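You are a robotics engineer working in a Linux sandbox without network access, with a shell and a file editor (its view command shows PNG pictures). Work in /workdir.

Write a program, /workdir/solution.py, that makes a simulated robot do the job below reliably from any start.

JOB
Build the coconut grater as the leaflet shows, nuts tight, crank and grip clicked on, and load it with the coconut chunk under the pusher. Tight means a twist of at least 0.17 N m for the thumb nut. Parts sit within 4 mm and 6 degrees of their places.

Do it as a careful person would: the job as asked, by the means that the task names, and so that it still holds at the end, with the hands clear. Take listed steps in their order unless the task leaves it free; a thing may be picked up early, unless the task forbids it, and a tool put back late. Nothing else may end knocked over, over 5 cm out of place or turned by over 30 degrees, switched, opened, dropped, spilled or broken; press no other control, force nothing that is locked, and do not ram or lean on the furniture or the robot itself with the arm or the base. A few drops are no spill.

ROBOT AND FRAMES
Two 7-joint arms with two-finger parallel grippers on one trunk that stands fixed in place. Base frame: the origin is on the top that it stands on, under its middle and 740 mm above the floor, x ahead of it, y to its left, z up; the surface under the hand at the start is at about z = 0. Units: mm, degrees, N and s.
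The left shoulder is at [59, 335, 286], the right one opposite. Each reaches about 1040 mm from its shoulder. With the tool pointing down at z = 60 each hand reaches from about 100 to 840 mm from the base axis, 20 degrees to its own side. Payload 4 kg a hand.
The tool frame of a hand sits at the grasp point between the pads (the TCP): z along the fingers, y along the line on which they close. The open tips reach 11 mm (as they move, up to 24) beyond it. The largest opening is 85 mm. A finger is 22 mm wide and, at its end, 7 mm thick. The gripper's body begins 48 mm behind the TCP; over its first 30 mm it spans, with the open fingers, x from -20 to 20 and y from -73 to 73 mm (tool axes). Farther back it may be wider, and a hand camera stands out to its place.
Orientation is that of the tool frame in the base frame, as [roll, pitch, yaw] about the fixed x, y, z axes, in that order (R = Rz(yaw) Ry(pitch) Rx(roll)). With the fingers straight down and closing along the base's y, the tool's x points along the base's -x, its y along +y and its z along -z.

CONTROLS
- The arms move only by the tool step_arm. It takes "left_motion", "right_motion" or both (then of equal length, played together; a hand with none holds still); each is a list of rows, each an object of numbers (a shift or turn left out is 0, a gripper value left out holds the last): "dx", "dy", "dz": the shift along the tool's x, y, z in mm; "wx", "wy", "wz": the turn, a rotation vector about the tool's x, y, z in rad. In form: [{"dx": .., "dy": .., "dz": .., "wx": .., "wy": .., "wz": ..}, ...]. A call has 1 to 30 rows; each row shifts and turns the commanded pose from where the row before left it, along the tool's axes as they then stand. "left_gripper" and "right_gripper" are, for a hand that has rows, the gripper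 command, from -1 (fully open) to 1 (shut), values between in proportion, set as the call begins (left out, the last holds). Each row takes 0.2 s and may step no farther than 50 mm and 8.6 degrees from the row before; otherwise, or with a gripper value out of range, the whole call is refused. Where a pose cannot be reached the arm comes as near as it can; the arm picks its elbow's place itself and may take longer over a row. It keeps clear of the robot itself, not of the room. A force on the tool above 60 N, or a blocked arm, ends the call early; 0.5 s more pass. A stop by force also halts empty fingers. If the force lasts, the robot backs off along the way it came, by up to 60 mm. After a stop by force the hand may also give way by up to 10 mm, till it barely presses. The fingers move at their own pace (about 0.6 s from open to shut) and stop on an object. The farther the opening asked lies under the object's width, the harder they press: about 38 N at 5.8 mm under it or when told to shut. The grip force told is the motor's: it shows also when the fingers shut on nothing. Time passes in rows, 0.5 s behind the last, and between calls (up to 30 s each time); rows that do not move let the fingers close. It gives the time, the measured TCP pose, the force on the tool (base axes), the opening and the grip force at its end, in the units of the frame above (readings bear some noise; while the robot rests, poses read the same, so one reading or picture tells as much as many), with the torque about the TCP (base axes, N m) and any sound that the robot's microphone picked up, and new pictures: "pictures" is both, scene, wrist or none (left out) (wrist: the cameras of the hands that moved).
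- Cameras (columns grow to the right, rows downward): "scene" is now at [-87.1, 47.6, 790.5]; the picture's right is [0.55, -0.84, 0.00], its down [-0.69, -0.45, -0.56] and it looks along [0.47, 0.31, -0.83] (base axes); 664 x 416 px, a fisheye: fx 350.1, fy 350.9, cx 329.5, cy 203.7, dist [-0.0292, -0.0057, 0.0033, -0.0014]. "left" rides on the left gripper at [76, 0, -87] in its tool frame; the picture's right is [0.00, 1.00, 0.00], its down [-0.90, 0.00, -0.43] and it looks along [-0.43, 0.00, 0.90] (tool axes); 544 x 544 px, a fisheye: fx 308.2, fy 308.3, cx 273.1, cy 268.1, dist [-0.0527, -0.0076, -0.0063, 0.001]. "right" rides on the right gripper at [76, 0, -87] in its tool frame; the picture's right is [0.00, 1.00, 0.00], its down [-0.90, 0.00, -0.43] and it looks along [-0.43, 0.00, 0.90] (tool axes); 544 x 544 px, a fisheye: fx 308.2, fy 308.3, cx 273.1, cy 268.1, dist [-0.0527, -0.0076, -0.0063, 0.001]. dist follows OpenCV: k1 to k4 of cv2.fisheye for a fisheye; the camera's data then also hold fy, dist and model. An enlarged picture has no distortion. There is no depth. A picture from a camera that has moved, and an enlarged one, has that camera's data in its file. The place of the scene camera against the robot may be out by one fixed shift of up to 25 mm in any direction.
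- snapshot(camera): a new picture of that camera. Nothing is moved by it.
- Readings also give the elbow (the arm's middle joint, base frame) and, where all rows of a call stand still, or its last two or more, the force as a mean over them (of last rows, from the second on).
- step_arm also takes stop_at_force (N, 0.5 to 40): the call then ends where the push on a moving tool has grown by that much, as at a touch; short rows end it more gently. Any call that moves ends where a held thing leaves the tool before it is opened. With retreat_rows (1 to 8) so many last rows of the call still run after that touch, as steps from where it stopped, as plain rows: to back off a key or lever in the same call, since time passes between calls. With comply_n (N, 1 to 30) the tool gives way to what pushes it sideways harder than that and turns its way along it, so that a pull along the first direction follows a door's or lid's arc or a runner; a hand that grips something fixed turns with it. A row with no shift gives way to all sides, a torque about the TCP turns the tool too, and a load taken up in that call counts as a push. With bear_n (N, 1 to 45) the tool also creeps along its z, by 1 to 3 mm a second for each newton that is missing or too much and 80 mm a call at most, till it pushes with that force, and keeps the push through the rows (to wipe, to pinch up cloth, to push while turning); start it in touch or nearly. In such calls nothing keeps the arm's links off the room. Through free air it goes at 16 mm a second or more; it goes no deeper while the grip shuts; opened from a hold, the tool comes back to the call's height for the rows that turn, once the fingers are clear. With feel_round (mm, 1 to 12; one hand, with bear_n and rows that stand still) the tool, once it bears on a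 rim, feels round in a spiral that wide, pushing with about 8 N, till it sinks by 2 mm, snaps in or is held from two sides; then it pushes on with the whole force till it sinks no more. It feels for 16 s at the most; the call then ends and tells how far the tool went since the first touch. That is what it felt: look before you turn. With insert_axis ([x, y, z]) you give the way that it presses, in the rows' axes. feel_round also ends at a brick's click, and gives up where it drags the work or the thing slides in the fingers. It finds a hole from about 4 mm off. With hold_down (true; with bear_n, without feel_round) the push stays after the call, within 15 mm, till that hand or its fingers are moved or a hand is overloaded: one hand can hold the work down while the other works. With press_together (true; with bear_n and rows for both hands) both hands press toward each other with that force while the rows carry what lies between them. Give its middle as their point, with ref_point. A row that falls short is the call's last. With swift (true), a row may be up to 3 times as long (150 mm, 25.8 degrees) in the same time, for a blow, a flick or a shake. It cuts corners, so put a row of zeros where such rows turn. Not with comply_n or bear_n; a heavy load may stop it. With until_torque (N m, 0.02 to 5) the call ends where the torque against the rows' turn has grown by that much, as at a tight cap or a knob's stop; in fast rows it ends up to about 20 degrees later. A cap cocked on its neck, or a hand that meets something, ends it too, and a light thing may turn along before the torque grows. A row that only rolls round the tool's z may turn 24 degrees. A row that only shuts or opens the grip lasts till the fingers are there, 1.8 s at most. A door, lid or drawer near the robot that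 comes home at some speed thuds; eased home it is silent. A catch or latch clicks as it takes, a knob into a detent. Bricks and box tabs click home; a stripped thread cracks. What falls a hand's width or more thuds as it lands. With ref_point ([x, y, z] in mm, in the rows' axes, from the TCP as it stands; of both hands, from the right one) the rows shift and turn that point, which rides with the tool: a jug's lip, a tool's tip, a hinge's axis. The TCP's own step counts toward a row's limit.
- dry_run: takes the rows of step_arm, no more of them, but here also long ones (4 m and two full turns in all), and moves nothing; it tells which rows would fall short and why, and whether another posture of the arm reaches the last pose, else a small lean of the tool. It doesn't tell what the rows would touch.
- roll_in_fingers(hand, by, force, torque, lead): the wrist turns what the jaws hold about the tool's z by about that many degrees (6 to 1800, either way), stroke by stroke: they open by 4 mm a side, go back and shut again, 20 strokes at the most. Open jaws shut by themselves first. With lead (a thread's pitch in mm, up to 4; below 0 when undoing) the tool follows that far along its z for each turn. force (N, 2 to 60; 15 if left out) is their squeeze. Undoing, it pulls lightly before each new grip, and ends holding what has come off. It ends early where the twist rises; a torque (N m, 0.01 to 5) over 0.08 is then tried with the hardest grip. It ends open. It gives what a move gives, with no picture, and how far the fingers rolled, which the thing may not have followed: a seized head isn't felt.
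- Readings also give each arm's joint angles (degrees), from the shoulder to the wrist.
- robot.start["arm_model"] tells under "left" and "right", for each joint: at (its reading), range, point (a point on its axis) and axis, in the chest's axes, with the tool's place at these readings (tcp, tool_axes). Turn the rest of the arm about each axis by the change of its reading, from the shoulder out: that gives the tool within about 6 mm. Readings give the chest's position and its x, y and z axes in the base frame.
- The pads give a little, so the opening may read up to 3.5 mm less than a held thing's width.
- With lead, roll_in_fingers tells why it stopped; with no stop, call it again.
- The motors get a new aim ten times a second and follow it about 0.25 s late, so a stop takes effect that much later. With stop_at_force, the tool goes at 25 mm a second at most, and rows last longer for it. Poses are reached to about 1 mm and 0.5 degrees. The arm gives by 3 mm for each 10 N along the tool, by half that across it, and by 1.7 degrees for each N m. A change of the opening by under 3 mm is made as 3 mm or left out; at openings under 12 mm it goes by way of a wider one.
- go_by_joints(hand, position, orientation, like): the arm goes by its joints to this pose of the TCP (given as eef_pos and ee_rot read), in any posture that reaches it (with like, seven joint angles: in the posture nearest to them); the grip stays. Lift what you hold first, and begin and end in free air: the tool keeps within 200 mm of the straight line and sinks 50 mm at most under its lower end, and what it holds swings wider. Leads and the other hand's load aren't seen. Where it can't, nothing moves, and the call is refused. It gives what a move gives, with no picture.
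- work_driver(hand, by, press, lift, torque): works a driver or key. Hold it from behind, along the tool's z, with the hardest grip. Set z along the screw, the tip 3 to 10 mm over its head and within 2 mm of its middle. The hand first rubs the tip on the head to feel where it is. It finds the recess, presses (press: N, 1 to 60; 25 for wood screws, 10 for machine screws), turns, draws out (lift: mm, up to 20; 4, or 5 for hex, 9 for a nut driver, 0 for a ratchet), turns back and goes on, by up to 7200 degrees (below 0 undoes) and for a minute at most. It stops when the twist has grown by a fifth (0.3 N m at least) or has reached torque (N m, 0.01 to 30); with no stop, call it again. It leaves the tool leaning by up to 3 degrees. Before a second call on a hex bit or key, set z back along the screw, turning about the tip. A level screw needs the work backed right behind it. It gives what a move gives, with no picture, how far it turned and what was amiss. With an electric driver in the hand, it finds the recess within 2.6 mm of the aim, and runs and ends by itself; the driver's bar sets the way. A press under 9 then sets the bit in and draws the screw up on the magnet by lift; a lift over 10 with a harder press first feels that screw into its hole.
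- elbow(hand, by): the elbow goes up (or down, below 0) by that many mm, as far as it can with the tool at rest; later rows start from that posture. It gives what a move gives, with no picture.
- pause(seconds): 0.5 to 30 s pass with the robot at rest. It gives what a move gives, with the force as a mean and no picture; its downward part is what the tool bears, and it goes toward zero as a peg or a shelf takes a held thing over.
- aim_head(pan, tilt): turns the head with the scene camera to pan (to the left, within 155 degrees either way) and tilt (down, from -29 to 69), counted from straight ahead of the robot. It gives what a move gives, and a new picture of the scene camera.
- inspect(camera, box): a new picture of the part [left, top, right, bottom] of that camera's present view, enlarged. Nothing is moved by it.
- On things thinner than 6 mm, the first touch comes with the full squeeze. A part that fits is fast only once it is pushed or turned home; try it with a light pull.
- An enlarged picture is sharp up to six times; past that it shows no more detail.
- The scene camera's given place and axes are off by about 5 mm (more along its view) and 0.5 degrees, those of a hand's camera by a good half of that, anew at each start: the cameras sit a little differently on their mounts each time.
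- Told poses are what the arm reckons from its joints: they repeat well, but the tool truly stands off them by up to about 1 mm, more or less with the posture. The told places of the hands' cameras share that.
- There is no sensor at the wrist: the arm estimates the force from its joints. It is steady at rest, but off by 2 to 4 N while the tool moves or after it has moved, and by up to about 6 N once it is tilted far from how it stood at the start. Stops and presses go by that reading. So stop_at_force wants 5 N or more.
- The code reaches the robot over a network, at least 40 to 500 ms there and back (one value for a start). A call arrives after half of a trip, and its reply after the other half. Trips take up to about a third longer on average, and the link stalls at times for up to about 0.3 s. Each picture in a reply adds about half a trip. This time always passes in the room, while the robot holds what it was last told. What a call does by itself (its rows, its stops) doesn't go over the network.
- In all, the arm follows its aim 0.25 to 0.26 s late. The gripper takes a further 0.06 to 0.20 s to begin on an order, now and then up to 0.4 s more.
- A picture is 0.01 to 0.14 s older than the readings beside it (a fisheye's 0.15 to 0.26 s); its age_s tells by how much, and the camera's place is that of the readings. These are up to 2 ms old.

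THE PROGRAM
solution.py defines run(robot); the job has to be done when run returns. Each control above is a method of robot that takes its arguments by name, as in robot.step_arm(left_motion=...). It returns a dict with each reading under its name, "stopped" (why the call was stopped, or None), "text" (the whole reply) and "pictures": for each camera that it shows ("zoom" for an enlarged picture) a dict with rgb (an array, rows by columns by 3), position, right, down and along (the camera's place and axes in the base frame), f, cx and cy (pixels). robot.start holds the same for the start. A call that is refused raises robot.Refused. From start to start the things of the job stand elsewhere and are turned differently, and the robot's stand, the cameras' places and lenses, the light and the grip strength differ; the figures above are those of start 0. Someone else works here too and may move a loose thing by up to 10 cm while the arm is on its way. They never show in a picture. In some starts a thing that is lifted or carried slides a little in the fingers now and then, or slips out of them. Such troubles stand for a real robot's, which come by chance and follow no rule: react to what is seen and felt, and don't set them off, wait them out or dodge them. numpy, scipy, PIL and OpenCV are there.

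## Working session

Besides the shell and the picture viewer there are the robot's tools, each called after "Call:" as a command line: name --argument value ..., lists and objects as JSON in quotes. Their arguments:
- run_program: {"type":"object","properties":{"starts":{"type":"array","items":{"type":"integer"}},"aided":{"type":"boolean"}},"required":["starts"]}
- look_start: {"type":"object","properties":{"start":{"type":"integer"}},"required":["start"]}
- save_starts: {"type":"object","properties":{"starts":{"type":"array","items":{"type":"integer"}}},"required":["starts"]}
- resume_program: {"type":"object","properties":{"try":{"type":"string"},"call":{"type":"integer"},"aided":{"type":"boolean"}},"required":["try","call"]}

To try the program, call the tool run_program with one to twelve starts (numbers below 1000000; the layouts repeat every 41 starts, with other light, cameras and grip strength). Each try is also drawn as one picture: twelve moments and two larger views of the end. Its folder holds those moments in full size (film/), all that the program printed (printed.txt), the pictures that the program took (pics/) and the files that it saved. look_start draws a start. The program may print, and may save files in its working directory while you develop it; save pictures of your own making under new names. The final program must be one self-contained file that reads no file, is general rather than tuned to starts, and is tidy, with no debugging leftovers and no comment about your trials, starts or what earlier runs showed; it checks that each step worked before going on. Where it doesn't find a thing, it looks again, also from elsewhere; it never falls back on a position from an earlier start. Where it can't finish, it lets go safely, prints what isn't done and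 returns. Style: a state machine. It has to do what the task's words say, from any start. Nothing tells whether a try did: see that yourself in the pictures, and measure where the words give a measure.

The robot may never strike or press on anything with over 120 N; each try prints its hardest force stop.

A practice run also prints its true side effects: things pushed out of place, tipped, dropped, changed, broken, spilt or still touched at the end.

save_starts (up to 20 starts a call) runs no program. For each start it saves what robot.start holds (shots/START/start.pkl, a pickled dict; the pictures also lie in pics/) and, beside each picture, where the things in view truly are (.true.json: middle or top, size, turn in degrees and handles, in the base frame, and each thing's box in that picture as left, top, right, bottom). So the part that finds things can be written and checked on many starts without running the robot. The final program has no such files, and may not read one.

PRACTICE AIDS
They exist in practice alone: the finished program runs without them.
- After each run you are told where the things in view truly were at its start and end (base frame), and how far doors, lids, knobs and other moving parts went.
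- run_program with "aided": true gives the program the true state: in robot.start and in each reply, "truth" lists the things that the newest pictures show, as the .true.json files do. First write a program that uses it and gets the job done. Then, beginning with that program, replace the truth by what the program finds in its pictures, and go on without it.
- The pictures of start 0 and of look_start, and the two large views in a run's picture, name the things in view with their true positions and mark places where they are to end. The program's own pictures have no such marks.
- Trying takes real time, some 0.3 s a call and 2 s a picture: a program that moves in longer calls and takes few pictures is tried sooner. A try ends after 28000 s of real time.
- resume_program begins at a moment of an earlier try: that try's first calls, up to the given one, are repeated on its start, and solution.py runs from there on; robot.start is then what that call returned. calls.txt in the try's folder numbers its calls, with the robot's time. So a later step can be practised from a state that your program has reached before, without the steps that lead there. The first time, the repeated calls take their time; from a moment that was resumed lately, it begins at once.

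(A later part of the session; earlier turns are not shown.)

```bash
cd /workdir && cat src/d_view.py src/e_room.py
```

```text
# ----------------------------------------------------------------------------
# Pictures, and the fitting of shapes to the edges in them.
# ----------------------------------------------------------------------------

class View:
    """A picture with its camera; mount is the correction of the camera's told pose."""

    def __init__(self, picture, mount=None):
        axes = np.column_stack([picture['right'], picture['down'], picture['along']])
        self.told = pose(picture['position'], Rotation.from_matrix(axes).as_matrix())
        self.pose = self.told if mount is None else self.told @ mount
        self.focal = np.array([picture['f'], picture.get('fy', picture['f'])], float)
        self.centre = np.array([picture['cx'], picture['cy']], float)
        self.dist = picture.get('dist') if picture.get('model') == 'fisheye' else None
        self.rgb = np.ascontiguousarray(picture['rgb'][..., :3])
        self.size = np.array(self.rgb.shape[1::-1])
        self.screens = np.zeros((0, 3, 3))
        self.cache = {}

    @property
    def eye(self):
        return self.pose[:3, 3]

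    def project(self, points):
        p = (np.asarray(points, float) - self.eye) @ self.pose[:3, :3]
        if self.dist is None:
            return p[..., :2] / np.maximum(p[..., 2:], 1e-3) * self.focal + self.centre
        r = np.maximum(np.linalg.norm(p[..., :2], axis=-1, keepdims=True), 1e-9)
        t = np.arctan2(r, p[..., 2:])
        bent = t * (1 + sum(k * t ** (2 * i + 2) for i, k in enumerate(self.dist)))
        return p[..., :2] / r * bent * self.focal + self.centre

    def on_plane(self, pixels, height):
        """Where pixels of an enlarged picture meet a level plane."""
        flat = (np.asarray(pixels, float) - self.centre) / self.focal
        rays = np.concatenate([flat, np.ones_like(flat[..., :1])], -1) @ self.pose[:3, :3].T
        return self.eye + rays * (height - self.eye[2]) / np.minimum(rays[..., 2:], -1e-3)

    def shows(self, pixels, margin=2):
        return ((pixels >= margin) & (pixels <= self.size - 1 - margin)).all(-1)

    def scale(self, point):
        """Pixels to the mm at that point."""
        return self.focal[0] / max((point - self.eye) @ self.pose[:3, 2], 20.0)

    def smooth(self, sigma):
        """The blurred picture, as brightness and two colour differences."""
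        if sigma not in self.cache:
            tone = np.log(cv2.GaussianBlur(self.rgb.astype(np.float32), (0, 0), sigma) + 25)
            mix = np.array([[0.3, 0.45, 0.25], [1.2, -1.2, 0], [0.4, 0.4, -0.8]], np.float32)
            self.cache[sigma] = tone @ (100 * mix.T)
        return self.cache[sigma]

    def sample(self, pixels, sigma):
        grid = pixels.reshape(len(pixels), -1, 2).astype(np.float32)
        values = cv2.remap(self.smooth(sigma), grid, None, cv2.INTER_LINEAR, borderMode=cv2.BORDER_REPLICATE)
        return values.reshape(*pixels.shape[:-1], 3)


@dataclass
class Match:
    """Edge points of a shape and the picture edges found beside them."""
    points: np.ndarray
    normals: np.ndarray
    targets: np.ndarray
    weights: np.ndarray
    silhouette: np.ndarray
    scale: float

    def errors(self, view, T):
        """Distances in mm from the projected points to their edges."""
        return ((view.project(apply(T, self.points)) - self.targets) * self.normals).sum(1) / self.scale


def match_edges(view, shape, T, reach, count=420):
    """Looks for picture edges within reach (mm) of the shape's edges at pose T."""
    points, directions, silhouette = shape.outline(apply(inverse(T), view.eye), count)
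    world = apply(T, points)
    pixels = view.project(world)
    tangents = view.project(apply(T, points + 0.5 * directions)) - pixels
    scale = view.scale(apply(T, shape.middle))
    keep = view.shows(pixels, 4) & (np.linalg.norm(tangents, axis=1) > 0.1 * scale)
    keep[keep] = unhidden(world[keep], view.eye, view.screens)
    points, pixels, tangents, silhouette = points[keep], pixels[keep], unit(tangents[keep]), silhouette[keep]
    normals = tangents[:, ::-1] * (1, -1)
    if not len(points):
        return Match(points, normals, pixels, np.zeros(0), silhouette, scale)
    span = max(reach * scale, 2.0)
    stride = 0.5 if span < 8 else 1.0
    sigma = 0.9 if span < 12 else 1.6
    offsets = np.arange(-math.ceil(span / stride) - 2, math.ceil(span / stride) + 3) * stride
    grid = (pixels[:, None, None] + offsets[:, None, None] * normals[:, None, None]
            + np.array([-2.0, 0.0, 2.0])[:, None] * sigma * tangents[:, None, None])
    profile = view.sample(grid, sigma).mean(2)
    slope = np.linalg.norm(profile[:, 2:] - profile[:, :-2], axis=2) * sigma / stride
    before, here, after = slope[:, :-2], slope[:, 1:-1], slope[:, 2:]
    offsets = offsets[2:-2]
    contrast = np.clip((here - 1.5) / 4.0, 0, 1) * (here >= before) * (here > after)
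    merit = contrast * here ** 0.3 * np.exp(-1.5 * (offsets / span) ** 2)
    rows, best = np.arange(len(points)), merit.argmax(1)
    a, b, c = before[rows, best], here[rows, best], after[rows, best]
    found = offsets[best] + stride * np.clip(0.5 * (a - c) / np.minimum(a - 2 * b + c, -1e-6), -0.5, 0.5)
    return Match(points, normals, pixels + found[:, None] * normals, contrast[rows, best], silhouette, scale)


def edge_maps(view, blur):
    """For each of eight directions, how near each pixel is to an edge that faces that way."""
    if ('maps', blur) not in view.cache:
        tone = view.smooth(0.9 if blur < 2.5 else 1.3)
        gx, gy = (cv2.Sobel(tone, cv2.CV_32F, *order, scale=0.25) for order in ((1, 0), (0, 1)))
        xx, yy, xy = (gx * gx).sum(2), (gy * gy).sum(2), (gx * gy).sum(2)
        facing = 0.5 * np.arctan2(2 * xy, xx - yy)
        slope = np.sqrt(xx + yy) * (0.9 if blur < 2.5 else 1.3)
        u, v = np.meshgrid(*(np.arange(n, dtype=np.float32) for n in view.size))
        ridge = np.ones(slope.shape, bool)
        for s in (1, -1):
            ridge &= slope >= cv2.remap(slope, u + s * np.cos(facing), v + s * np.sin(facing), cv2.INTER_LINEAR)
        strength = np.clip((slope - 2.0) / 5.0, 0, 1) * ridge
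        maps = []
        for k in range(8):
            wide = cv2.dilate(strength * np.clip((np.cos(2 * (facing - k * np.pi / 8)) - 0.5) / 0.35, 0, 1).astype(np.float32),
                              cv2.getStructuringElement(cv2.MORPH_ELLIPSE, (2 * round(blur) + 1,) * 2))
            maps.append(cv2.GaussianBlur(wide, (0, 0), 0.6 * blur))
        view.cache['maps', blur] = np.array(maps)
    return view.cache['maps', blur]


def scan(view, shape, poses, tolerance, count=160):
    """Scores poses of a shape that lie close together by the picture edges under its edges."""
    middle = poses[len(poses) // 2]
    points, directions, _ = shape.outline(apply(inverse(middle), view.eye), count)
    world = apply(middle, points)
    keep = view.shows(view.project(world)) & unhidden(world, view.eye, view.screens)
    if keep.sum() < 12:
        return np.zeros(len(poses))
    maps = edge_maps(view, max(1, round(tolerance * view.scale(apply(middle, shape.middle)))))
    rotations, origins = poses[:, :3, :3].transpose(0, 2, 1), poses[:, None, :3, 3]
    pixels = view.project(points[keep] @ rotations + origins)
    tangents = view.project((points + directions)[keep] @ rotations + origins) - pixels
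    bins = np.round(np.arctan2(tangents[..., 0], -tangents[..., 1]) * 8 / np.pi).astype(int) % 8
    u, v = np.clip(np.round(pixels), 0, view.size - 1).astype(int).transpose(2, 0, 1)
    return maps[bins, v, u].mean(1)


def fit(sights, spread, reaches, start=None):
    """Finds the values that lay shapes on their edges, and the share of edge points that agree.

    A sight is (view, shape, place); place(values) gives the shape's pose. The values are
    expected within spread of zero.
    """
    spread = np.asarray(spread, float)
    values = np.zeros(len(spread)) if start is None else np.array(start, float)
    free = np.flatnonzero(spread)
    prior = 1 / spread[free] ** 2

    def errors(at):
        return np.concatenate([m.errors(view, place(at)) for m, (view, _, place) in zip(matches, sights)])

    for reach in reaches:
        matches = [match_edges(view, shape, place(values), reach) for view, shape, place in sights]
        trust = np.concatenate([m.weights * np.where(m.silhouette, 1.0, 0.6) for m in matches])
        if len(trust) < 12:
            return values, 0.0
        blur = np.concatenate([np.full(len(m.weights), max(0.35 * reach, 0.6 / m.scale)) for m in matches])
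        miss = errors(values)
        nudges = 0.01 * spread[free, None] * np.eye(len(spread))[free]
        slopes = np.stack([(errors(values + d) - miss) / d.sum() for d in nudges], 1)
        for _ in range(3):
            weights = 0.15 * trust / (blur * (1 + (miss / blur) ** 2)) ** 2
            change = -np.linalg.solve(slopes.T @ (slopes * weights[:, None]) + np.diag(prior),
                                      slopes.T @ (weights * miss) + prior * values[free])
            values[free] += change
            miss = miss + slopes @ change
    near = np.concatenate([np.full(len(m.weights), max(0.5, 1.0 / m.scale)) for m in matches])
    return values, float(np.concatenate([m.weights for m in matches]) @ (np.abs(miss) < near) / max(len(miss), 40))


def locate(views, shape, guess, spread, frame=None, seeds=3):
    """Refines a pose; spread is how far it may be off along and about the axes of frame (mm, degrees)."""
    frame = shift(*apply(guess, shape.middle)) if frame is None else frame
    spread = np.concatenate([spread[:3], np.radians(spread[3:])])
    local = inverse(frame) @ guess

    def place(values):
        return frame @ from_twist(values) @ local

    lever = np.linalg.norm(apply(local, shape.corners), axis=1).max()
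    extents = 2 * spread * (1, 1, 1, lever, lever, lever)
    pitch = 0.9
    while np.prod(2 * (extents // pitch) + 1) > 4000:
        pitch *= 1.15
    axes = [np.arange(-(e // pitch), e // pitch + 1) * pitch for e in extents]
    grid = np.stack(np.meshgrid(*axes, indexing='ij'), -1).reshape(-1, 6)
    twists = grid / (1, 1, 1, lever, lever, lever)
    moves = np.tile(np.eye(4), (len(grid), 1, 1))
    moves[:, :3, 3], moves[:, :3, :3] = twists[:, :3], Rotation.from_rotvec(twists[:, 3:]).as_matrix()
    merit = sum(scan(view, shape, frame @ moves @ local, 0.6 * pitch) for view in views) / len(views)
    merit -= 0.01 * ((twists / np.maximum(spread, 1e-9)) ** 2).sum(1)
    results = []
    for _ in range(seeds):
        k = merit.argmax()
        if results and merit[k] < 0.75 * top:
            break
        top = merit[k] if not results else top
        reaches = [r for r in (3.0, 2.0) if r < 1.5 * pitch] + [1.4, 1.0, 0.7]
        values, score = fit([(view, shape, place) for view in views], spread, reaches, twists[k])
        results.append((score - 0.005 * ((values / np.maximum(spread, 1e-9)) ** 2).sum(), score, place(values)))
        merit[np.linalg.norm(grid - grid[k], axis=1) < 2.1 * pitch] = -1
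    _, score, found = max(results, key=lambda r: r[0])
    return found, score


# ----------------------------------------------------------------------------
# The arms' kinematics, and the room that they must keep clear of.
# ----------------------------------------------------------------------------

class Chain:
    """One arm's joints. Angles are in radians here; everything works on whole batches."""

    SWIVELS = np.radians([0, 20, -20, 45, -45, 75, -75, 110, -110])
    LINKS = [(1, 3, t, 58) for t in (0.45, 0.7)] + [(1, 3, 1.0, 66)] + \
            [(3, 5, t, 57) for t in (0.25, 0.5, 0.75)] + [(3, 5, 1.0, 62)] + [(5, 6, t, 52) for t in (0.35, 0.7)]

    def __init__(self, start, side):
        model, chest = start['arm_model'][side], np.array(start['chest position'])
        self.limits = np.radians(model['range'])
        self.points, self.axes = np.array(model['point']) + chest, unit(model['axis'])
        self.tool = pose(np.array(model['tcp']) + chest, Rotation.from_matrix(np.array(model['tool_axes']).T).as_matrix())
        tools, points, axes = self.forward(-np.radians([model['at']]))
        self.tool, self.points, self.axes = tools[0], points[0], axes[0]
        self.signs = np.sign(self.axes[np.arange(7), [2, 1, 2, 1, 2, 1, 2]])
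        self.radii = np.array([link[3] for link in self.LINKS], float)

    def forward(self, joints):
        """Tool poses, and a point and the direction of each joint's axis."""
        count = len(joints)
        rotation, offset = np.tile(np.eye(3), (count, 1, 1)), np.zeros((count, 3))
        points, axes = np.zeros((count, 7, 3)), np.zeros((count, 7, 3))
        for k in range(7):
            points[:, k], axes[:, k] = rotation @ self.points[k] + offset, rotation @ self.axes[k]
            cross = np.cross(np.eye(3), self.axes[k])
            angle = joints[:, k, None, None]
            rotation = rotation @ (np.eye(3) + np.sin(angle) * cross + (1 - np.cos(angle)) * (cross @ cross))
            offset = points[:, k] - rotation @ self.points[k]
        tools = np.tile(np.eye(4), (count, 1, 1))
        tools[:, :3, :3], tools[:, :3, 3] = rotation @ self.tool[:3, :3], rotation @ self.tool[:3, 3] + offset
        return tools, points, axes

    def seeds(self, targets):
        """Rough postures for each target: every swivel of the elbow, with the wrist bent either way."""
        heights = self.points[:, 2]
        upper, fore, hand = heights[3] - heights[1], heights[5] - heights[3], self.tool[2, 3] - heights[5]
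        index, swivel = (a.ravel() for a in np.meshgrid(np.arange(len(targets)), self.SWIVELS))
        wrist = targets[index, :3, 3] - hand * targets[index, :3, 2] - self.points[1]
        bend = np.arccos(np.clip(((wrist ** 2).sum(1) - upper ** 2 - fore ** 2) / (2 * upper * fore), -1, 1))
        vx, vy, vz = fore * np.sin(bend) * np.cos(swivel), fore * np.sin(bend) * np.sin(swivel), upper + fore * np.cos(bend)
        lean = np.arccos(np.clip(wrist[:, 2] / np.hypot(vx, vz), -1, 1)) - np.arctan2(vx, vz)
        pan = np.arctan2(wrist[:, 1], wrist[:, 0]) - np.arctan2(vy, vx * np.cos(lean) + vz * np.sin(lean))
        forearm = (Rotation.from_euler('ZYZ', np.stack([pan, lean, swivel], 1))
                   * Rotation.from_rotvec(bend[:, None] * Y)).as_matrix()
        rest = forearm.transpose(0, 2, 1) @ targets[index, :3, :3] @ self.tool[:3, :3].T
        a, b, c = np.arctan2(rest[:, 1, 2], rest[:, 0, 2]), np.arccos(np.clip(rest[:, 2, 2], -1, 1)), np.arctan2(rest[:, 2, 1], -rest[:, 2, 0])
        joints = np.concatenate([np.stack([pan, lean, swivel, bend, a, b, c], 1),
                                 np.stack([pan, lean, swivel, bend, a + np.pi, -b, c + np.pi], 1)])
        joints = (joints * self.signs + np.pi) % (2 * np.pi) - np.pi
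        usable = self.margin(joints) > 0
        return np.tile(index, 2)[usable], joints[usable]

    def track(self, joints, targets, rounds=4):
        """Moves postures to their targets with the least joint motion; tells which arrive."""
        for _ in range(rounds + 1):
            tools, points, axes = self.forward(joints)
            twist = Rotation.from_matrix(targets[:, :3, :3] @ tools[:, :3, :3].transpose(0, 2, 1)).as_rotvec()
            miss = np.concatenate([(targets[:, :3, 3] - tools[:, :3, 3]) / 300, twist], 1)
            if np.abs(miss).max() < 0.002:
                break
            columns = np.concatenate([np.cross(axes, tools[:, None, :3, 3] - points) / 300, axes], 2)
            step = columns @ np.linalg.solve(columns.transpose(0, 2, 1) @ columns + 2e-3 * np.eye(6), miss[..., None])
            joints = joints + np.clip(step[..., 0], -0.4, 0.4)
        return joints, np.abs(miss).max(1) < 0.01, self.link_spheres(points)

    def link_spheres(self, points):
        return np.stack([points[:, a] + t * (points[:, b] - points[:, a]) for a, b, t, _ in self.LINKS], 1)

    def margin(self, joints):
        """Degrees left before the nearest joint limit."""
        return np.degrees(np.minimum(joints - self.limits[:, 0], self.limits[:, 1] - joints).min(-1))

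    def strain(self, joints):
        """A price for postures near limits or with the wrist straight, and for a swivelled arm."""
        room = np.degrees(np.minimum(joints - self.limits[:, 0], self.limits[:, 1] - joints))
        angles = np.degrees(np.abs(joints))
        return ((np.maximum((30, 20, 30, 15, 30, 18, 30) - room, 0) / 8) ** 2).sum(-1) \
            + (np.maximum(25 - angles[..., 5], 0) / 10) ** 2 \
            + (np.maximum(-np.degrees(joints[..., 1]) * self.signs[1] - 20, 0) / 8) ** 2 \
            + (angles[..., 2] / 70) ** 2 + (angles[..., 4] / 100) ** 2 + (angles[..., 0] / 120) ** 2


class Solids:
    """Boxes, rods and balls, for the distance of spheres from them."""

    def __init__(self, entries=(), balls=()):
        self.entries, self.balls = list(entries), list(balls)

    def add(self, T, solids):
        self.entries += [(T @ shift(*middle), half, radius) for middle, half, radius in solids]
        return self

    def __add__(self, other):
        return Solids(self.entries + other.entries, self.balls + other.balls)

    def hulls(self):
        """The corners of a convex body round each solid."""
        signs = np.array([(a, b, c) for a in (-1, 1) for b in (-1, 1) for c in (-1, 1)])
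        prism = np.array([level(angle) + c * Z for angle in range(0, 360, 30) for c in (-1, 1)])
        return [apply(T, half * (prism if radius else signs)) for T, half, radius in self.entries] \
            + [ball[:3] + ball[3] * prism for ball in self.balls]

    def clearance(self, centres, radii, far=60.0):
        """For each batch of spheres (batches, spheres, 3), the least distance to any solid."""
        least = np.full(len(centres), float(far))
        if not len(centres):
            return least
        centres = centres.astype(np.float32)
        low, high = centres.min(1) - radii.max() - far, centres.max(1) + radii.max() + far
        for T, half, radius in self.entries:
            extent = np.abs(T[:3, :3]) @ half
            near = np.flatnonzero(((high > T[:3, 3] - extent) & (low < T[:3, 3] + extent)).all(1))
            if not len(near):
                continue
            local = np.abs((centres[near] - T[:3, 3].astype(np.float32)) @ T[:3, :3].astype(np.float32))
            if radius:
                across = np.hypot(local[..., 0], local[..., 1]) - radius
            else:
                a, b = local[..., 0] - half[0], local[..., 1] - half[1]
                across = np.hypot(np.maximum(a, 0), np.maximum(b, 0)) + np.minimum(np.maximum(a, b), 0)
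            along = local[..., 2] - half[2]
            distance = np.hypot(np.maximum(across, 0), np.maximum(along, 0)) + np.minimum(np.maximum(across, along), 0)
            least[near] = np.minimum(least[near], (distance - radii).min(1))
        for ball in self.balls:
            near = np.flatnonzero(((high > ball[:3] - ball[3]) & (low < ball[:3] + ball[3])).all(1))
            distance = np.linalg.norm(centres[near] - ball[:3].astype(np.float32), axis=2) - ball[3]
            least[near] = np.minimum(least[near], (distance - radii).min(1))
        return least


def cover(solids, T):
    """Spheres that roughly cover a part's solids, in the frame in which the part has pose T."""
    balls = []
    for middle, half, round_radius in solids:
        radius = max(half.min(), 6.0)
        spans = [np.linspace(-r, r, math.ceil(r / radius) + 1) if r > 0.5 else [0] for r in half - radius]
        points = np.stack(np.meshgrid(*spans), -1).reshape(-1, 3).astype(float)
        if round_radius > radius:
            points[:, :2] /= np.maximum(np.linalg.norm(points[:, :2], axis=1, keepdims=True) / (round_radius - radius), 1)
        balls += [(*p, 1.15 * radius) for p in apply(T, points + middle)]
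    return np.array(balls)


def crowding(clearance, wanted):
    """A price that rises as the clearance falls short of the one wanted, without bound at a touch."""
    return np.where(clearance > 0, 3 * np.maximum(1 - clearance / wanted, 0) ** 2, np.inf)
```

```bash
cd /workdir && cat src/f_arm.py src/g_plan.py
```

```text
# ----------------------------------------------------------------------------
# Moving an arm and looking through its camera.
# ----------------------------------------------------------------------------

class Link:
    """The robot and its latest readings."""

    def __init__(self, robot):
        self.robot, self.readings = robot, dict(robot.start)
        self.heard = ''

    def call(self, control, **arguments):
        reply = getattr(self.robot, control)(**arguments)
        self.readings.update(reply)
        self.heard += ' '.join(line for line in reply['text'].splitlines() if line.startswith('heard'))
        return reply


def between(A, B, shares):
    """Poses on the straight way from A to B."""
    twist = to_twist(inverse(A) @ B)
    return [A @ from_twist(share * twist) for share in shares]


def eased(A, B, stride):
    """Rows of at most stride mm and a few degrees from A to B, starting and ending gently."""
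    distance, angle = gap(A, B)
    count = math.ceil(max(distance / stride, angle / 4.5, 1e-3))
    weights = np.array([0.5] + [1.0] * (count - 1) + [0.35, 0.15])
    return between(A, B, np.cumsum(weights) / weights.sum())


def paced(A, B, stride):
    count = math.ceil(max(gap(A, B)[0] / stride, gap(A, B)[1] / 3, 1e-3))
    return between(A, B, np.arange(1, count + 1) / count)


class Arm:
    def __init__(self, link, side):
        self.link, self.side = link, side
        self.chain = Chain(link.readings, side)
        self.aim = self.tool
        self.lens = View(link.readings['pictures'][side])
        self.camera = inverse(self.tool) @ self.lens.told
        self.mount = np.eye(4)
        self.load = np.zeros((0, 4))
        self.way_out, self.shunned, self.balked = [], [], None
        self.rest = np.radians([0, -15, 0, 68, 0, 92, 0]) * self.chain.signs

    def reading(self, name):
        return np.array(self.link.readings[f'{self.side}_{name}'], float)

    @property
    def tool(self):
        return pose(self.reading('eef_pos'), Rotation.from_euler('xyz', self.reading('ee_rot'), degrees=True).as_matrix())

    @property
    def joints(self):
        return np.radians(self.reading('joint angles'))

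    @property
    def width(self):
        return float(np.clip(self.reading('grip_width'), 0, OPEN))

    @property
    def force(self):
        return self.reading('wrist_force')

    @property
    def resting(self):
        return bool(np.abs(self.joints - self.rest).max() < 0.2)

    def tool_at(self, joints):
        return self.chain.forward(joints[None])[0][0]

    def spheres(self):
        return np.concatenate([hand_spheres(self.width), self.load])

    def shuns(self, tools):
        """Tells which poses of the tool are like one that the robot has refused to go to."""
        like = np.zeros(tools.shape[:-2], bool)
        for T in self.shunned:
            like |= (np.linalg.norm((tools - T)[..., :3, 3], axis=-1) < 25) & ((tools * T)[..., :3, :3].sum((-1, -2)) > 2.93)
        return like

    def screens(self):
        """The triangles of the gripper, in its own frame."""
        return np.concatenate([linkage(self.width), Shape(pads(self.width)).triangles])

    def follow(self, poses, width=None, **options):
        """Goes through the poses, one a row. Tells why the arm was stopped, if it was."""
        if width is not None:
            options[f'{self.side}_gripper'] = float(np.clip(1 - 2 * width / OPEN, -1, 1))
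        for first in range(0, len(poses), 30):
            rows = []
            for T in poses[first:first + 30]:
                twist = to_twist(inverse(self.aim) @ T).round(7)
                rows.append(dict(zip(('dx', 'dy', 'dz', 'wx', 'wy', 'wz'), twist.tolist())))
                self.aim = T
            stopped = self.link.call('step_arm', **{f'{self.side}_motion': rows}, **options)['stopped']
            if stopped:
                self.aim = self.tool
                return stopped
        return None

    def glide(self, *targets, stride=28.0, width=None):
        """Goes through free air, straight from target to target."""
        poses = [T for A, B in zip((self.aim, *targets), targets) for T in eased(A, B, stride)]
        stopped = self.follow(poses + poses[-1:], width)
        if stopped or gap(self.tool, targets[-1])[0] > 4:
            self.aim = self.tool
            raise Mishap(f'the {self.side} arm did not get through')

    def feel(self, target, force, stride=5.0):
        """Goes slowly toward the target; tells whether something stopped it."""
        return bool(self.follow(paced(self.aim, target, stride), stop_at_force=force))

    def set_jaws(self, width):
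        self.follow([self.aim] * 3, width)

    def back_out(self):
        """Goes gently back along the way that the hand came in by."""
        self.aim, targets, self.way_out = self.tool, self.way_out, []
        return not any(self.feel(target, 25) for target in targets)

    def go(self, goal):
        """Goes straight to a posture by the joints, in legs so short that the robot keeps to that way."""
        start, self.balked = self.joints, None
        count = math.ceil((np.abs(goal - start) / np.radians((40, 40, 40, 40, 40, 40, 80))).max())
        for joints in np.linspace(start, goal, count + 1)[1:]:
            T = self.tool_at(joints)
            angles = Rotation.from_matrix(T[:3, :3]).as_euler('xyz', degrees=True)
            try:
                stopped = self.link.call('go_by_joints', hand=self.side, position=T[:3, 3].tolist(),
                                         orientation=angles.tolist(), like=np.degrees(joints).tolist())['stopped']
            except self.link.robot.Refused:
                self.balked = joints
                return False
            self.aim = self.tool
            if stopped:
                raise Mishap(f'the {self.side} arm was stopped on its way')
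            if np.abs(self.joints - joints).max() > 0.2:
                return False
        return True

    def look(self, points):
        """An enlarged picture that holds these points."""
        self.lens.pose = self.tool @ self.camera @ self.mount
        pixels = np.clip(self.lens.project(points), 0, self.lens.size - 1)
        side = int(np.clip(np.ptp(pixels, axis=0).max() + 24, 110, self.lens.size.min()))
        corner = np.clip((pixels.min(0) + pixels.max(0) - side) // 2, 0, self.lens.size - side).astype(int)
        reply = self.link.call('inspect', camera=self.side, box=[*corner.tolist(), *(corner + side).tolist()])
        return self.view(reply['pictures']['zoom'])

    def look_wide(self):
        return self.view(self.link.call('snapshot', camera=self.side)['pictures'][self.side])

    def view(self, picture):
        view = View(picture, self.mount)
        view.screens = apply(self.tool, self.screens())
        return view

    def calibrate(self):
        """Finds how the camera sits on the hand from where it sees the open pads."""
        shape = Shape(pads(float(self.reading('grip_width'))))
        self.mount = np.eye(4)
        view = self.look(apply(self.tool, shape.corners))
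        view.screens = apply(self.tool, linkage(self.width))
        seen, score = locate([view], shape, self.tool, (2.5, 2.5, 2.5, 0.25, 0.25, 0.25), view.told)
        if score > 0.6:
            self.mount = inverse(view.told) @ self.tool @ inverse(seen) @ view.told
        return score > 0.6


class Mishap(Exception):
    """Something did not go as planned."""


# ----------------------------------------------------------------------------
# Postures for a path of the tool, and the way from posture to posture.
# ----------------------------------------------------------------------------

@dataclass
class Postures:
    """Postures from which an arm can follow paths: which path, the joints at its ends, the price."""
    path: np.ndarray
    first: np.ndarray
    last: np.ndarray
    price: np.ndarray


def sweep(paths, stride=14.0):
    """Paths (count, keys, 4, 4) with poses added between their keys, which differ little in turn."""
    legs = []
    for k in range(paths.shape[1] - 1):
        A, B = paths[:, k, None], paths[:, k + 1, None]
        count = math.ceil(np.linalg.norm((B - A)[..., :3, 3], axis=-1).max() / stride) + 1
        legs.append(A + np.linspace(0, 1, count)[:, None, None] * (B - A))
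    return np.concatenate(legs, 1)


def placed(spheres, tools):
    return spheres[:, :3] @ np.swapaxes(tools[..., :3, :3], -1, -2) + tools[..., None, :3, 3]


def room_for(paths, spheres, solids):
    """The least clearance of spheres that ride along each path."""
    centres = placed(spheres, sweep(paths))
    return solids.clearance(centres.reshape(-1, len(spheres), 3), spheres[:, 3], 25).reshape(len(paths), -1).min(1)


def above_table(paths, spheres):
    return (placed(spheres, paths)[..., 2] - spheres[:, 3]).min((1, 2))


def arm_clearance(chain, tools, links, solids):
    """How far the links are from the room and the table, and the hand from the upper arm."""
    hand = placed(np.array([(0, 0, -20, 0), (0, 0, -120, 0), (70, 0, -130, 0)]), tools)
    own = np.linalg.norm(hand[:, :, None] - links[:, None, :3], axis=3).min((1, 2)) - 125
    return np.minimum.reduce([solids.clearance(links, chain.radii), (links[..., 2] - chain.radii).min(1), own])


def postures(arm, paths, prices, solids, most):
    """Finds and prices the postures for the cheapest paths."""
    chain, prices = arm.chain, np.where(arm.shuns(paths).any(1), np.inf, prices)
    chosen = np.argsort(prices)[:most]
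    chosen = chosen[np.isfinite(prices[chosen])]
    if not len(chosen):
        return Postures(chosen, np.zeros((0, 7)), np.zeros((0, 7)), np.zeros(0))
    index, joints = chain.seeds(paths[chosen, 0])
    path, first, price = chosen[index], None, np.zeros(len(index))
    for k in range(paths.shape[1] if len(path) else 0):
        joints, arrived, links = chain.track(joints, paths[path, k])
        here = chain.strain(joints) + crowding(arm_clearance(chain, paths[path, k], links, solids) - 8, 45)
        price = np.maximum(price, np.where(arrived & (chain.margin(joints) > 6), here, np.inf))
        first = joints if first is None else first
    good = np.isfinite(price)
    return Postures(path[good], (joints if first is None else first)[good], joints[good], price[good] + prices[path[good]])


def effort(a, b):
    """A price for the joint travel from each of the postures a to each of b."""
    return (np.abs(a[:, None] - b) * (1.0, 1.0, 0.8, 0.8, 0.4, 0.5, 0.25)).sum(2) * 0.3


def leg_prices(arm, starts, ends, solids):
    """Prices moves of the joints from starts to ends; one that the robot would not make directly is barred."""
    chain, spheres = arm.chain, arm.spheres()
    count = int(np.clip(np.abs(ends - starts).max() * 10, 8, 30))
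    shares = np.linspace(0, 1, count)[:, None]
    joints = starts[:, None] + shares * (ends - starts)[:, None]
    tools, points, _ = chain.forward(joints.reshape(-1, 7))
    centres = placed(spheres, tools)
    clearance = np.minimum.reduce([solids.clearance(centres, spheres[:, 3]), (centres[..., 2] - spheres[:, 3]).min(1),
                                   arm_clearance(chain, tools, chain.link_spheres(points), solids)])
    clearance = clearance.reshape(len(starts), count)
    at_ends = clearance[:, :1] + shares.T * (clearance[:, -1:] - clearance[:, :1])
    needed = np.minimum(at_ends - 5, 20)
    way = tools[:, :3, 3].reshape(len(starts), count, 3)
    stray = np.linalg.norm(way - (way[:, :1] + shares * (way[:, -1:] - way[:, :1])), axis=2).max(1)
    sink = np.minimum(way[:, 0, 2], way[:, -1, 2]) - way[..., 2].min(1)
    price = 1 + 0.3 * np.abs(ends - starts).max(1) + 6 * (np.maximum(1 - clearance / 50, 0) ** 2).mean(1)
    return np.where((clearance > needed).all(1) & (stray < 170) & (sink < 35), price, np.inf)


def waypoints(arm, start, goal):
    """Postures between two others, with the hand raised or drawn toward the free middle of the room."""
    chain = arm.chain
    shares = np.linspace(0, 1, 5)[:, None]
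    joints = start + shares * (goal - start)
    tools = chain.forward(joints)[0]
    line = tools[0, :3, 3] + shares * (tools[-1, :3, 3] - tools[0, :3, 3])
    middle = np.array([360, 0.45 * chain.points[0, 1], 430])
    raised = np.column_stack([line[:, :2], np.maximum(line[:, 2] + 90, 350)])
    targets = np.tile(tools, (3, 1, 1))
    targets[:, :3, 3] = np.concatenate([raised, (raised + middle) / 2, np.tile(middle, (5, 1))])
    found, arrived, _ = chain.track(np.tile(joints, (3, 1)), targets, 8)
    found = np.concatenate([joints[1:-1], found[arrived]])
    return found[chain.margin(found) > 8]


def route(arm, start, goal, solids):
    """The postures by which the arm gets from start to goal, or None."""
    if leg_prices(arm, start[None], goal[None], solids)[0] < 3.2:
        return [goal]
    nodes = np.concatenate([start[None], waypoints(arm, start, goal), goal[None]])
    prices = np.full((len(nodes),) * 2, np.inf)
    prices[0, 1:] = leg_prices(arm, np.tile(start, (len(nodes) - 1, 1)), nodes[1:], solids)
    prices[1:-1, -1] = leg_prices(arm, nodes[1:-1], np.tile(goal, (len(nodes) - 2, 1)), solids)
    if min(prices[0, -1], (prices[0] + prices[:, -1]).min()) > 6:
        for k in range(1, len(nodes) - 1):
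            prices[k, 1:-1] = leg_prices(arm, np.tile(nodes[k], (len(nodes) - 2, 1)), nodes[1:-1], solids)
    totals, before = dijkstra(np.where(np.isfinite(prices), prices, 0), indices=0, return_predecessors=True)
    if not np.isfinite(totals[-1]):
        return None
    way = [len(nodes) - 1]
    while before[way[0]] > 0:
        way.insert(0, before[way[0]])
    return list(nodes[way])


def room_toward(arm, ends, solids, begin=0.0):
    """The room that the arm keeps on short straight moves of its tool, from a share of the way on."""
    joints, arrived, links = arm.chain.track(np.tile(arm.joints, (len(ends), 1)), ends, 6)
    paths, spheres = np.stack([arm.tool + begin * (ends - arm.tool), ends], 1), arm.spheres()
    room = np.minimum.reduce([room_for(paths, spheres, solids), above_table(paths, spheres),
                              arm_clearance(arm.chain, ends, links, solids)])
    return np.where(arrived & (arm.chain.margin(joints) > 6), room, -np.inf)


def peek(arm, part, solids):
    """A pose close by from which the camera sees the host's peg, past the fingers and the part in them."""
    middle = part.host.pose @ shift(*part.peg_middle) @ swing(Z, part.way)
    spots = apply(middle, [12 * level(a) + z * part.travel * Z for a in range(0, 360, 45) for z in (-0.5, 0, 0.5)])
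    screens = np.concatenate([arm.screens(), apply(part.held, part.kind.shape.triangles)])
    offsets = np.array([(x, y, 0) for x in (0, -30, -60) for y in (0, 35, -35, 70, -70)])
    tools = np.array([arm.tool @ shift(*offset) for offset in offsets])
    room = room_toward(arm, tools, solids)
    merit = np.where(room >= min(room[0], 8) - 1, -0.001 * np.linalg.norm(offsets, axis=1), -np.inf)
    for k, T in enumerate(tools):
        camera = T @ arm.camera
        ray = middle[:3, 3] - camera[:3, 3]
        merit[k] += unhidden(apply(inverse(T), spots), arm.camera[:3, 3], screens).mean() \
            - 0.003 * angle_between(ray, -Z) - (angle_between(ray, camera[:3, 2]) > 40)
    return tools[merit.argmax()]


def vantages(arm, target, distance, slants):
    """Tool poses from which the camera sees a point clear of the fingers, priced by how far off the slants they are."""
    ways = [Z] + [apply(turn(level(a), tilt), Z) for tilt in (15, 30, 45, 58) for a in range(0, 360, 30)]
    tools = [tool_pose(target + distance * way, -way, level(roll)) @ turn(X, -19) @ inverse(arm.camera)
             for way in ways for roll in range(0, 360, 45)]
    return np.array(tools), np.repeat([(min(angle_between(way, s) for s in slants) / 15) ** 2 for way in ways], 8)


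def arm_solids(arm, *all_joints, margin=0.0):
    """The room that an arm takes up in these postures."""
    chain = arm.chain
    hand = np.array([(0, 0, -5, 36), (0, 34, -62, 40), (0, -34, -62, 40), (0, 0, -115, 52), (0, 0, -160, 52),
                     (85, 0, -104, 32), (64, 0, -158, 52)], float)
    tools, points, _ = chain.forward(np.array(all_joints))
    centres = np.concatenate([chain.link_spheres(points), placed(hand, tools)], 1)
    radii = np.concatenate([chain.radii, hand[:, 3]]) + margin
    return Solids(balls=[np.append(centre, radius) for posture in centres for centre, radius in zip(posture, radii)])
```

```bash
cd /workdir && cat src/h_scene.py src/j_body.py
```

```text
# ----------------------------------------------------------------------------
# What is known about the table: the furniture, the parts and their places.
# ----------------------------------------------------------------------------

STAND = Solids().add(np.eye(4), [
    rod(52, 0, 25), rod(30, 0, 400), rod(30, 400, 800), box((-20, -30, 0), (70, 30, 110)),
    *(rod(61, 0, 340, 60, y) for y in (330, -330))])


@dataclass(eq=False)
class Part:
    """A part, with its seat on its host and the way (in the host's frame) and length of its travel there.

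    play: how far it may sit off its seat, along and about its own axes. turns: the turns
    about its seat in which it may be brought, if not just those in which it looks the same.
    peg: if it goes onto a peg of its host, the radius of a ball that holds this peg.
    """
    kind: Kind
    host: 'Part' = None
    seat: np.ndarray = None
    travel: float = 0.0
    way: np.ndarray = field(default_factory=lambda: -Z)
    fastening: str = 'rests'
    turns: list = None
    swings: bool = False
    peg: float = 0.0
    play: tuple = (1.2, 1.2, 1.0, 1.2, 1.2, 2.0)

    pose: np.ndarray = None
    held: np.ndarray = None
    lost: bool = True
    doubtful: bool = False
    checked: bool = False
    fitted: bool = False
    moves: int = 0
    misses: int = 0
    failures: list = field(default_factory=list)
    rivals: list = field(default_factory=list)

    @property
    def known(self):
        return not self.lost and (self.host is None or not self.fitted or self.host.known)

    @property
    def target(self):
        return self.host.pose @ self.seat

    @property
    def ideal(self):
        return self.pose if self.host is None else self.host.ideal @ self.seat

    @property
    def inward(self):
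        return self.host.pose[:3, :3] @ self.way

    @property
    def peg_middle(self):
        """In the host's frame."""
        return self.seat[:3, 3] - self.way * self.travel / 2

    @property
    def swung(self):
        """By how many degrees the part stands turned about its seat."""
        return heading((inverse(self.ideal) @ self.pose)[:3, 0])

    @property
    def lineage(self):
        """The parts that carry this one, from the base up, and itself."""
        return [self] if self.host is None else self.host.lineage + [self]

    @property
    def middle(self):
        return apply(self.pose, self.kind.shape.middle)

    def corners(self, T=None):
        return apply(self.pose if T is None else T, self.kind.shape.corners)

    def swing_range(self):
        """The poses to which the part may have swung since it was last seen."""
        if not self.swings:
            return [self.pose]
        angles = np.sign(self.swung or 1) * np.arange(max(abs(self.swung), 24), -36, -12)
        return [self.target @ turn(Z, angle) for angle in angles]

    def extent(self):
        return np.concatenate([self.corners(T) for T in self.swing_range()])


def leaflet():
    """The parts in the order of the leaflet's steps."""
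    kinds = make_kinds()
    base = Part(kinds['base'], fitted=True, play=(2, 2, 0.5, 0, 0, 1))
    bowl = Part(kinds['bowl'], base, shift(-33, 0, 16), 5)
    post = Part(kinds['post'], base, shift(40, 0, 16), 30, play=(0.6, 0.6, 0.4, 0.6, 0.6, 1.2))
    pin = Part(kinds['pin'], base, shift(40, -21.5, 31.5) @ turn(X, 90), 51, Y, play=(0.8, 0.8, 1.5, 1, 1, 6))
    cradle = Part(kinds['cradle'], post, shift(0, 0, 85), 16, peg=22, play=(1.2, 1.2, 0.6, 1.5, 1.5, 3.5))
    drum = Part(kinds['drum'], cradle, shift(-34, 0, 48.8) @ turn(Y, 90), 25, play=(0.6, 0.6, 1.5, 0.8, 0.8, 0))
    hood = Part(kinds['hood'], cradle, shift(0, 0, 49.5), 25, play=(0.8, 0.8, 0.6, 0.7, 0.7, 1))
    nuts = [Part(kinds['nut'], cradle, shift(0, y, 57.5), 12.5, fastening='screws', turns=about_z(2), peg=10)
            for y in (-56, 56)]
    crank = Part(kinds['crank'], drum, shift(0, 0, 78.5), 14, fastening='clicks', swings=True, peg=22,
                 turns=[turn(Z, angle) for angle in range(-120, 121, 30)], play=(0.7, 0.7, 1, 1, 1, 1.5))
    grip = Part(kinds['grip'], crank, shift(70, 0, 8.5), 23, fastening='clicks', peg=22)
    chunk = Part(kinds['chunk'], hood, shift(0, 0, 24.5), 54, fastening='drops', play=(2.5, 2.5, 1, 3, 3, 6))
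    pusher = Part(kinds['pusher'], hood, shift(0, 0, 48.2), 30, fastening='drops', play=(1.2, 1.2, 1.2, 2, 2, 3))
    return [base, bowl, post, pin, cradle, drum, hood, *nuts, crank, grip, chunk, pusher]


class Scene:
    def __init__(self):
        self.parts = leaflet()
        self.furniture = Solids()
        self.clutter = Solids().add(np.eye(4), [box((0, -900, 0), (700, 900, 170))])
        self.area = self.heights = None
        self.lookouts, self.decoys = [], []

    @property
    def base(self):
        return self.parts[0]

    @property
    def hood(self):
        return self.parts[-1].host

    @property
    def grip(self):
        return self.parts[-3]

    @property
    def due(self):
        return next((part for part in self.parts if not part.fitted), None)

    def furnish(self, ys, fronts):
        """Sets up the walls beside the table's edges, the leaflets that lean at its back, and the robot's stand."""
        left, right = ys[-1] + 8, ys[0] + 5
        self.furniture = Solids().add(np.eye(4), [
            box((-900, left, -100), (1100, left + 200, 1600)), box((-900, right - 200, -100), (1100, right, 1600)),
            box((fronts.max() + 190, -900, -100), (1200, 900, 1600))]) + STAND
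        for span in np.array_split(np.arange(len(ys)), min(len(ys), 6)):
            self.furniture.add(shift(fronts[span].min() + 3) @ turn(Y, 26.6),
                               [box((0, ys[span[0]] - 15, -20), (120, ys[span[-1]] + 15, 300))])
        x, y = GRID[..., 0], GRID[..., 1]
        self.area = (y > right + 20) & (y < left - 16) & (x < np.interp(y, ys, fronts) - 8) & (x > -20)
        depths = 30 + (np.median(fronts) - 30) * np.array([0.25, 0.75])
        self.lookouts = [np.array([x, y, 20]) for k, y in enumerate(np.linspace(left - 155, right + 150, 4))
                         for x in np.roll(depths, k)]

    def sort_clutter(self):
        """Takes the parts that have been found off the map of heights; the rest of it is clutter."""
        cells = GRID[::3, ::3].reshape(-1, 1, 3) + np.array([8, 30, 55])[:, None] * Z
        near = self.solids(lambda part: part.known).clearance(cells, np.zeros(3)) < 22
        self.heights[near.reshape(self.heights.shape)] = 0
        self.clutter = Solids().add(np.eye(4), boxes_round(self.heights))
        for decoy in self.decoys:
            self.clutter.add(decoy.pose, decoy.kind.solids)

    def solids(self, chosen):
        solids = Solids()
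        for part in self.parts:
            if part.pose is not None and part.held is None and chosen(part):
                solids.add(part.pose, part.kind.solids)
        return solids

    def around(self, but=None):
        """All that stands round the grater."""
        return self.furniture + self.clutter + self.solids(lambda p: not p.fitted and p is not but)

    def built(self, but=None):
        return self.solids(lambda p: p.fitted and but not in p.lineage)

    def workspace(self):
        """The room that the grater will take, with that for sliding in the pin, the crank and its grip."""
        return Solids().add(self.base.pose, [box((-95, -60, 0), (95, 60, 60)), box((-5, -150, 0), (85, 70, 280)),
                                             box((85, -45, 0), (230, 45, 280))])

    def group(self, part):
        """The part and all that is fitted on it."""
        return [p for p in self.parts if p is part or (p.fitted and part in p.lineage)]

    def appearance(self, part):
        """The part's kind, in the shape that it has with all that is fitted on it."""
        group = self.group(part)
        if len(group) == 1:
            return part.kind
        pieces = [piece.placed(inverse(part.pose) @ p.pose) for p in group for piece in p.kind.shape.pieces]
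        return replace(part.kind, shape=Shape(pieces))

    def move(self, part, T):
        if part.pose is not None:
            for p in self.group(part)[1:]:
                p.pose = T @ inverse(part.pose) @ p.pose
        part.pose = T

    def ahead(self, part):
        """A copy of the scene as it will be when that part is due."""
        scene = copy.copy(self)
        scene.parts = [copy.copy(p) for p in self.parts]
        for k, p in enumerate(scene.parts[1:], 1):
            p.host = scene.parts[self.parts.index(p.host)]
            if k < self.parts.index(part) and not p.fitted:
                p.pose, p.fitted, p.held = p.target, True, None
        return scene

    def screened(self, view, *shown):
        """The view, knowing that parts near the ones shown may hide them."""
        near = [p for p in self.parts if p.known and p not in shown and np.linalg.norm(p.middle - shown[0].middle) < 260]
        twin = copy.copy(view)
        twin.screens = np.concatenate([view.screens] + [apply(p.pose, p.kind.shape.triangles) for p in near])
        return twin


# ----------------------------------------------------------------------------
# The two arms moving about, and looking for the parts.
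# ----------------------------------------------------------------------------

class Body:
    def __init__(self, robot, scene):
        self.link, self.scene = Link(robot), scene
        self.arms = [Arm(self.link, side) for side in ('left', 'right')]

    def other(self, arm):
        return self.arms[arm is self.arms[0]]

    def travel(self, arm, joints):
        """Takes the arm to a posture, if there is a way; after a refusal it keeps farther from the other arm."""
        other = self.other(arm)
        for margin in (0, 35, 70):
            if np.abs(arm.joints - joints).max() < 0.01:
                return True
            solids = self.scene.around() + self.scene.built() + arm_solids(other, other.joints, margin=margin)
            way = route(arm, arm.joints, joints, solids)
            if way is None and self.edge_away(arm, solids):
                way = route(arm, arm.joints, joints, solids)
            if way is None:
                return False
            if all(arm.go(posture) for posture in way):
                return True
            if other.resting and np.array_equal(arm.balked, joints) and joints is not arm.rest:
                arm.shunned.append(arm.tool_at(joints))
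                return False
        return False

    def edge_away(self, arm, solids):
        """Moves a hemmed-in hand a short straight way to where it has more room; tells whether it did."""
        ways = [Z, -arm.tool[:3, 2]] + [unit(level(a) + rise * Z) for a in range(0, 360, 45) for rise in (0, 1)]
        ends = np.array([moved(arm.tool, 70 * way) for way in ways])
        here = room_toward(arm, arm.tool[None], solids)[0]
        room = np.where(room_toward(arm, ends, solids) > min(here, 5) - 1, room_toward(arm, ends, solids, 0.8), -np.inf)
        if not room.max() > here + 5:
            return False
        arm.feel(ends[room.argmax()], 15)
        return True

    def park(self, arm):
        return arm.resting or self.travel(arm, arm.rest)

    def park_both(self):
        return all([self.park(arm) for arm in self.arms + self.arms[:1]][1:])

    def reach(self, arm, joints):
        """Parks the other arm and takes this one to a posture, by way of its own rest if need be."""
        if arm.shuns(arm.tool_at(joints)) or not (self.park(self.other(arm)) or self.park_both()):
            return False
        if self.travel(arm, joints):
            return True
        return not (arm.resting or arm.shuns(arm.tool_at(joints))) and self.park(arm) and self.travel(arm, joints)

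    def see(self, target, distance, slants):
        """Brings a hand's camera to where it sees a point from about one of the slants; gives that arm."""
        solids, choices = self.scene.around() + self.scene.built(), []
        for arm in self.arms:
            other = self.other(arm)
            tools, prices = vantages(arm, target, distance, slants)
            prices = prices + crowding(room_for(np.stack([tools, tools], 1), arm.spheres(), solids) - 5, 20)
            found = postures(arm, tools[:, None], prices, solids + arm_solids(other, other.rest), 200)
            totals = found.price + effort(arm.joints[None], found.first)[0] + (0 if other.resting else 1)
            choices += [(totals[k], arm, found.first[k]) for k in np.argsort(totals)[:3]]
        return next((arm for _, arm, joints in sorted(choices, key=lambda c: c[0]) if self.reach(arm, joints)), None)


class Scout:
    """Finds the parts on the table."""

    FAIR, SURE = 0.66, 0.92

    def __init__(self, body, scene):
        self.body, self.scene = body, scene
        self.sightings = []

    def overview(self, arm):
        other = self.body.other(arm)
        return Overview(arm.look_wide(), (STAND + arm_solids(other, other.joints)).hulls())

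    def look_over(self, target, distance, slant, all_rests=False):
        """Looks for the missing parts round a point, enlarging each thing that is not yet known."""
        scene = self.scene
        arm = self.body.see(target, distance, [slant])
        if arm is None:
            return None
        overview, tried = self.overview(arm), []
        kinds = dict.fromkeys(scene.appearance(part) for part in scene.parts if part.lost)
        wanted = [(kind, rest) for kind in kinds for rest in kind.rests[:None if all_rests else kind.usual]]
        for _ in range(20):
            known = [part.corners() for part in scene.parts if part.known] + \
                    [apply(s.pose, s.kind.shape.corners) for s in self.sightings if s.merit > self.SURE]
            blob = next((b for b in overview.blobs(scene.area, known) if np.linalg.norm(b.mean(0) - target) < 0.57 * distance
                         and all(np.linalg.norm(b.mean(0) - middle) > 6 for middle in tried)), None)
            if blob is None:
                break
            tried.append(blob.mean(0))
            self.examine(arm, blob, wanted)
        return overview

    def look_over_plate(self, slant):
        """Looks whether a missing part has fallen on the base's plate."""
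        scene = self.scene
        arm = self.body.see(scene.base.middle, 340, [slant])
        if arm is None:
            return
        view = arm.look(scene.base.corners())
        known = [apply(part.pose, piece.vertices) for part in scene.parts[1:] if part.known
                 for piece in part.kind.shape.pieces if len(piece.vertices)]
        wanted = [(part.kind, rest) for part in scene.parts if part.lost for rest in part.kind.rests]
        for blob in plate_blobs(view, scene.base.pose, known):
            self.examine(arm, blob, wanted)

    def examine(self, arm, blob, wanted):
        view = arm.look(np.concatenate([blob + 14 * level(angle) for angle in range(0, 360, 90)]))
        sighting = recognise(view, blob, wanted)
        if sighting and sighting.merit > self.FAIR:
            self.sightings.append(sighting)

    def assign(self):
        """Takes the best sightings for the missing parts; tells whether there was any."""
        scene, found = self.scene, False
        for sighting in sorted(self.sightings, key=lambda s: -s.merit):
            part = next((p for p in scene.parts if p.lost and p.kind.label == sighting.kind.label), None)
            if part is None:
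                continue
            taken = [p for p in scene.parts if p.known] + [decoy for decoy in scene.decoys if decoy.kind is part.kind]
            if not any(sighting.clashes(other) for other in taken):
                self.sightings.remove(sighting)
                part.doubtful = bool(sighting.merit < self.SURE or sighting.rivals or part.kind.twin or part is scene.base)
                scene.move(part, sighting.pose)
                part.rivals, part.lost, part.checked, found = sighting.rivals, False, False, True
        if found:
            scene.sort_clutter()
        return found

    def study(self, part):
        """Looks closely, and aslant, whether a part is what it was taken for and which way round it lies."""
        kind, poses = self.scene.appearance(part), [part.pose, *part.rivals]
        slants = [apply(turn(level(a), 38 if part.rivals else 25), Z) for a in range(0, 360, 90)]
        if kind.twin:
            slants = unit(kind.twin[1]) @ part.pose[:3, :3].T
        merit = votes = 0.0

        def refined(T):
            found, score = locate([view], kind.shape, T, on_table(kind, T, 3.5, 5))
            return Sighting(kind, found if score > 0.6 * kind.par else T, merit_of(view, kind, found, score))

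        for _ in range(3 if kind.twin else 2):
            arm = self.body.see(part.middle, 250 + 0.8 * kind.shape.radius, slants)
            if arm is None:
                return True
            view = arm.look(np.concatenate([apply(T, kind.shape.corners) for T in poses]))
            view = self.scene.screened(view, *self.scene.group(part))
            pair = [max(map(refined, poses), key=lambda sighting: sighting.merit)]
            if kind.twin:
                pair.append(refined(pair[0].pose @ kind.twin[0]))
            votes += preference(view, kind.shape, pair[0].pose, pair[1].pose) if kind.twin else 100
            merit, poses = max(merit, *(sighting.merit for sighting in pair)), [pair[0].pose]
            if merit > 0.85 and abs(votes) > 20:
                break
            slants = [s for s in slants if angle_between(s, view.eye - part.middle) > 30] or slants
        self.scene.move(part, pair[0 if votes > 0 else 1].pose)
        return merit > 0.75
```

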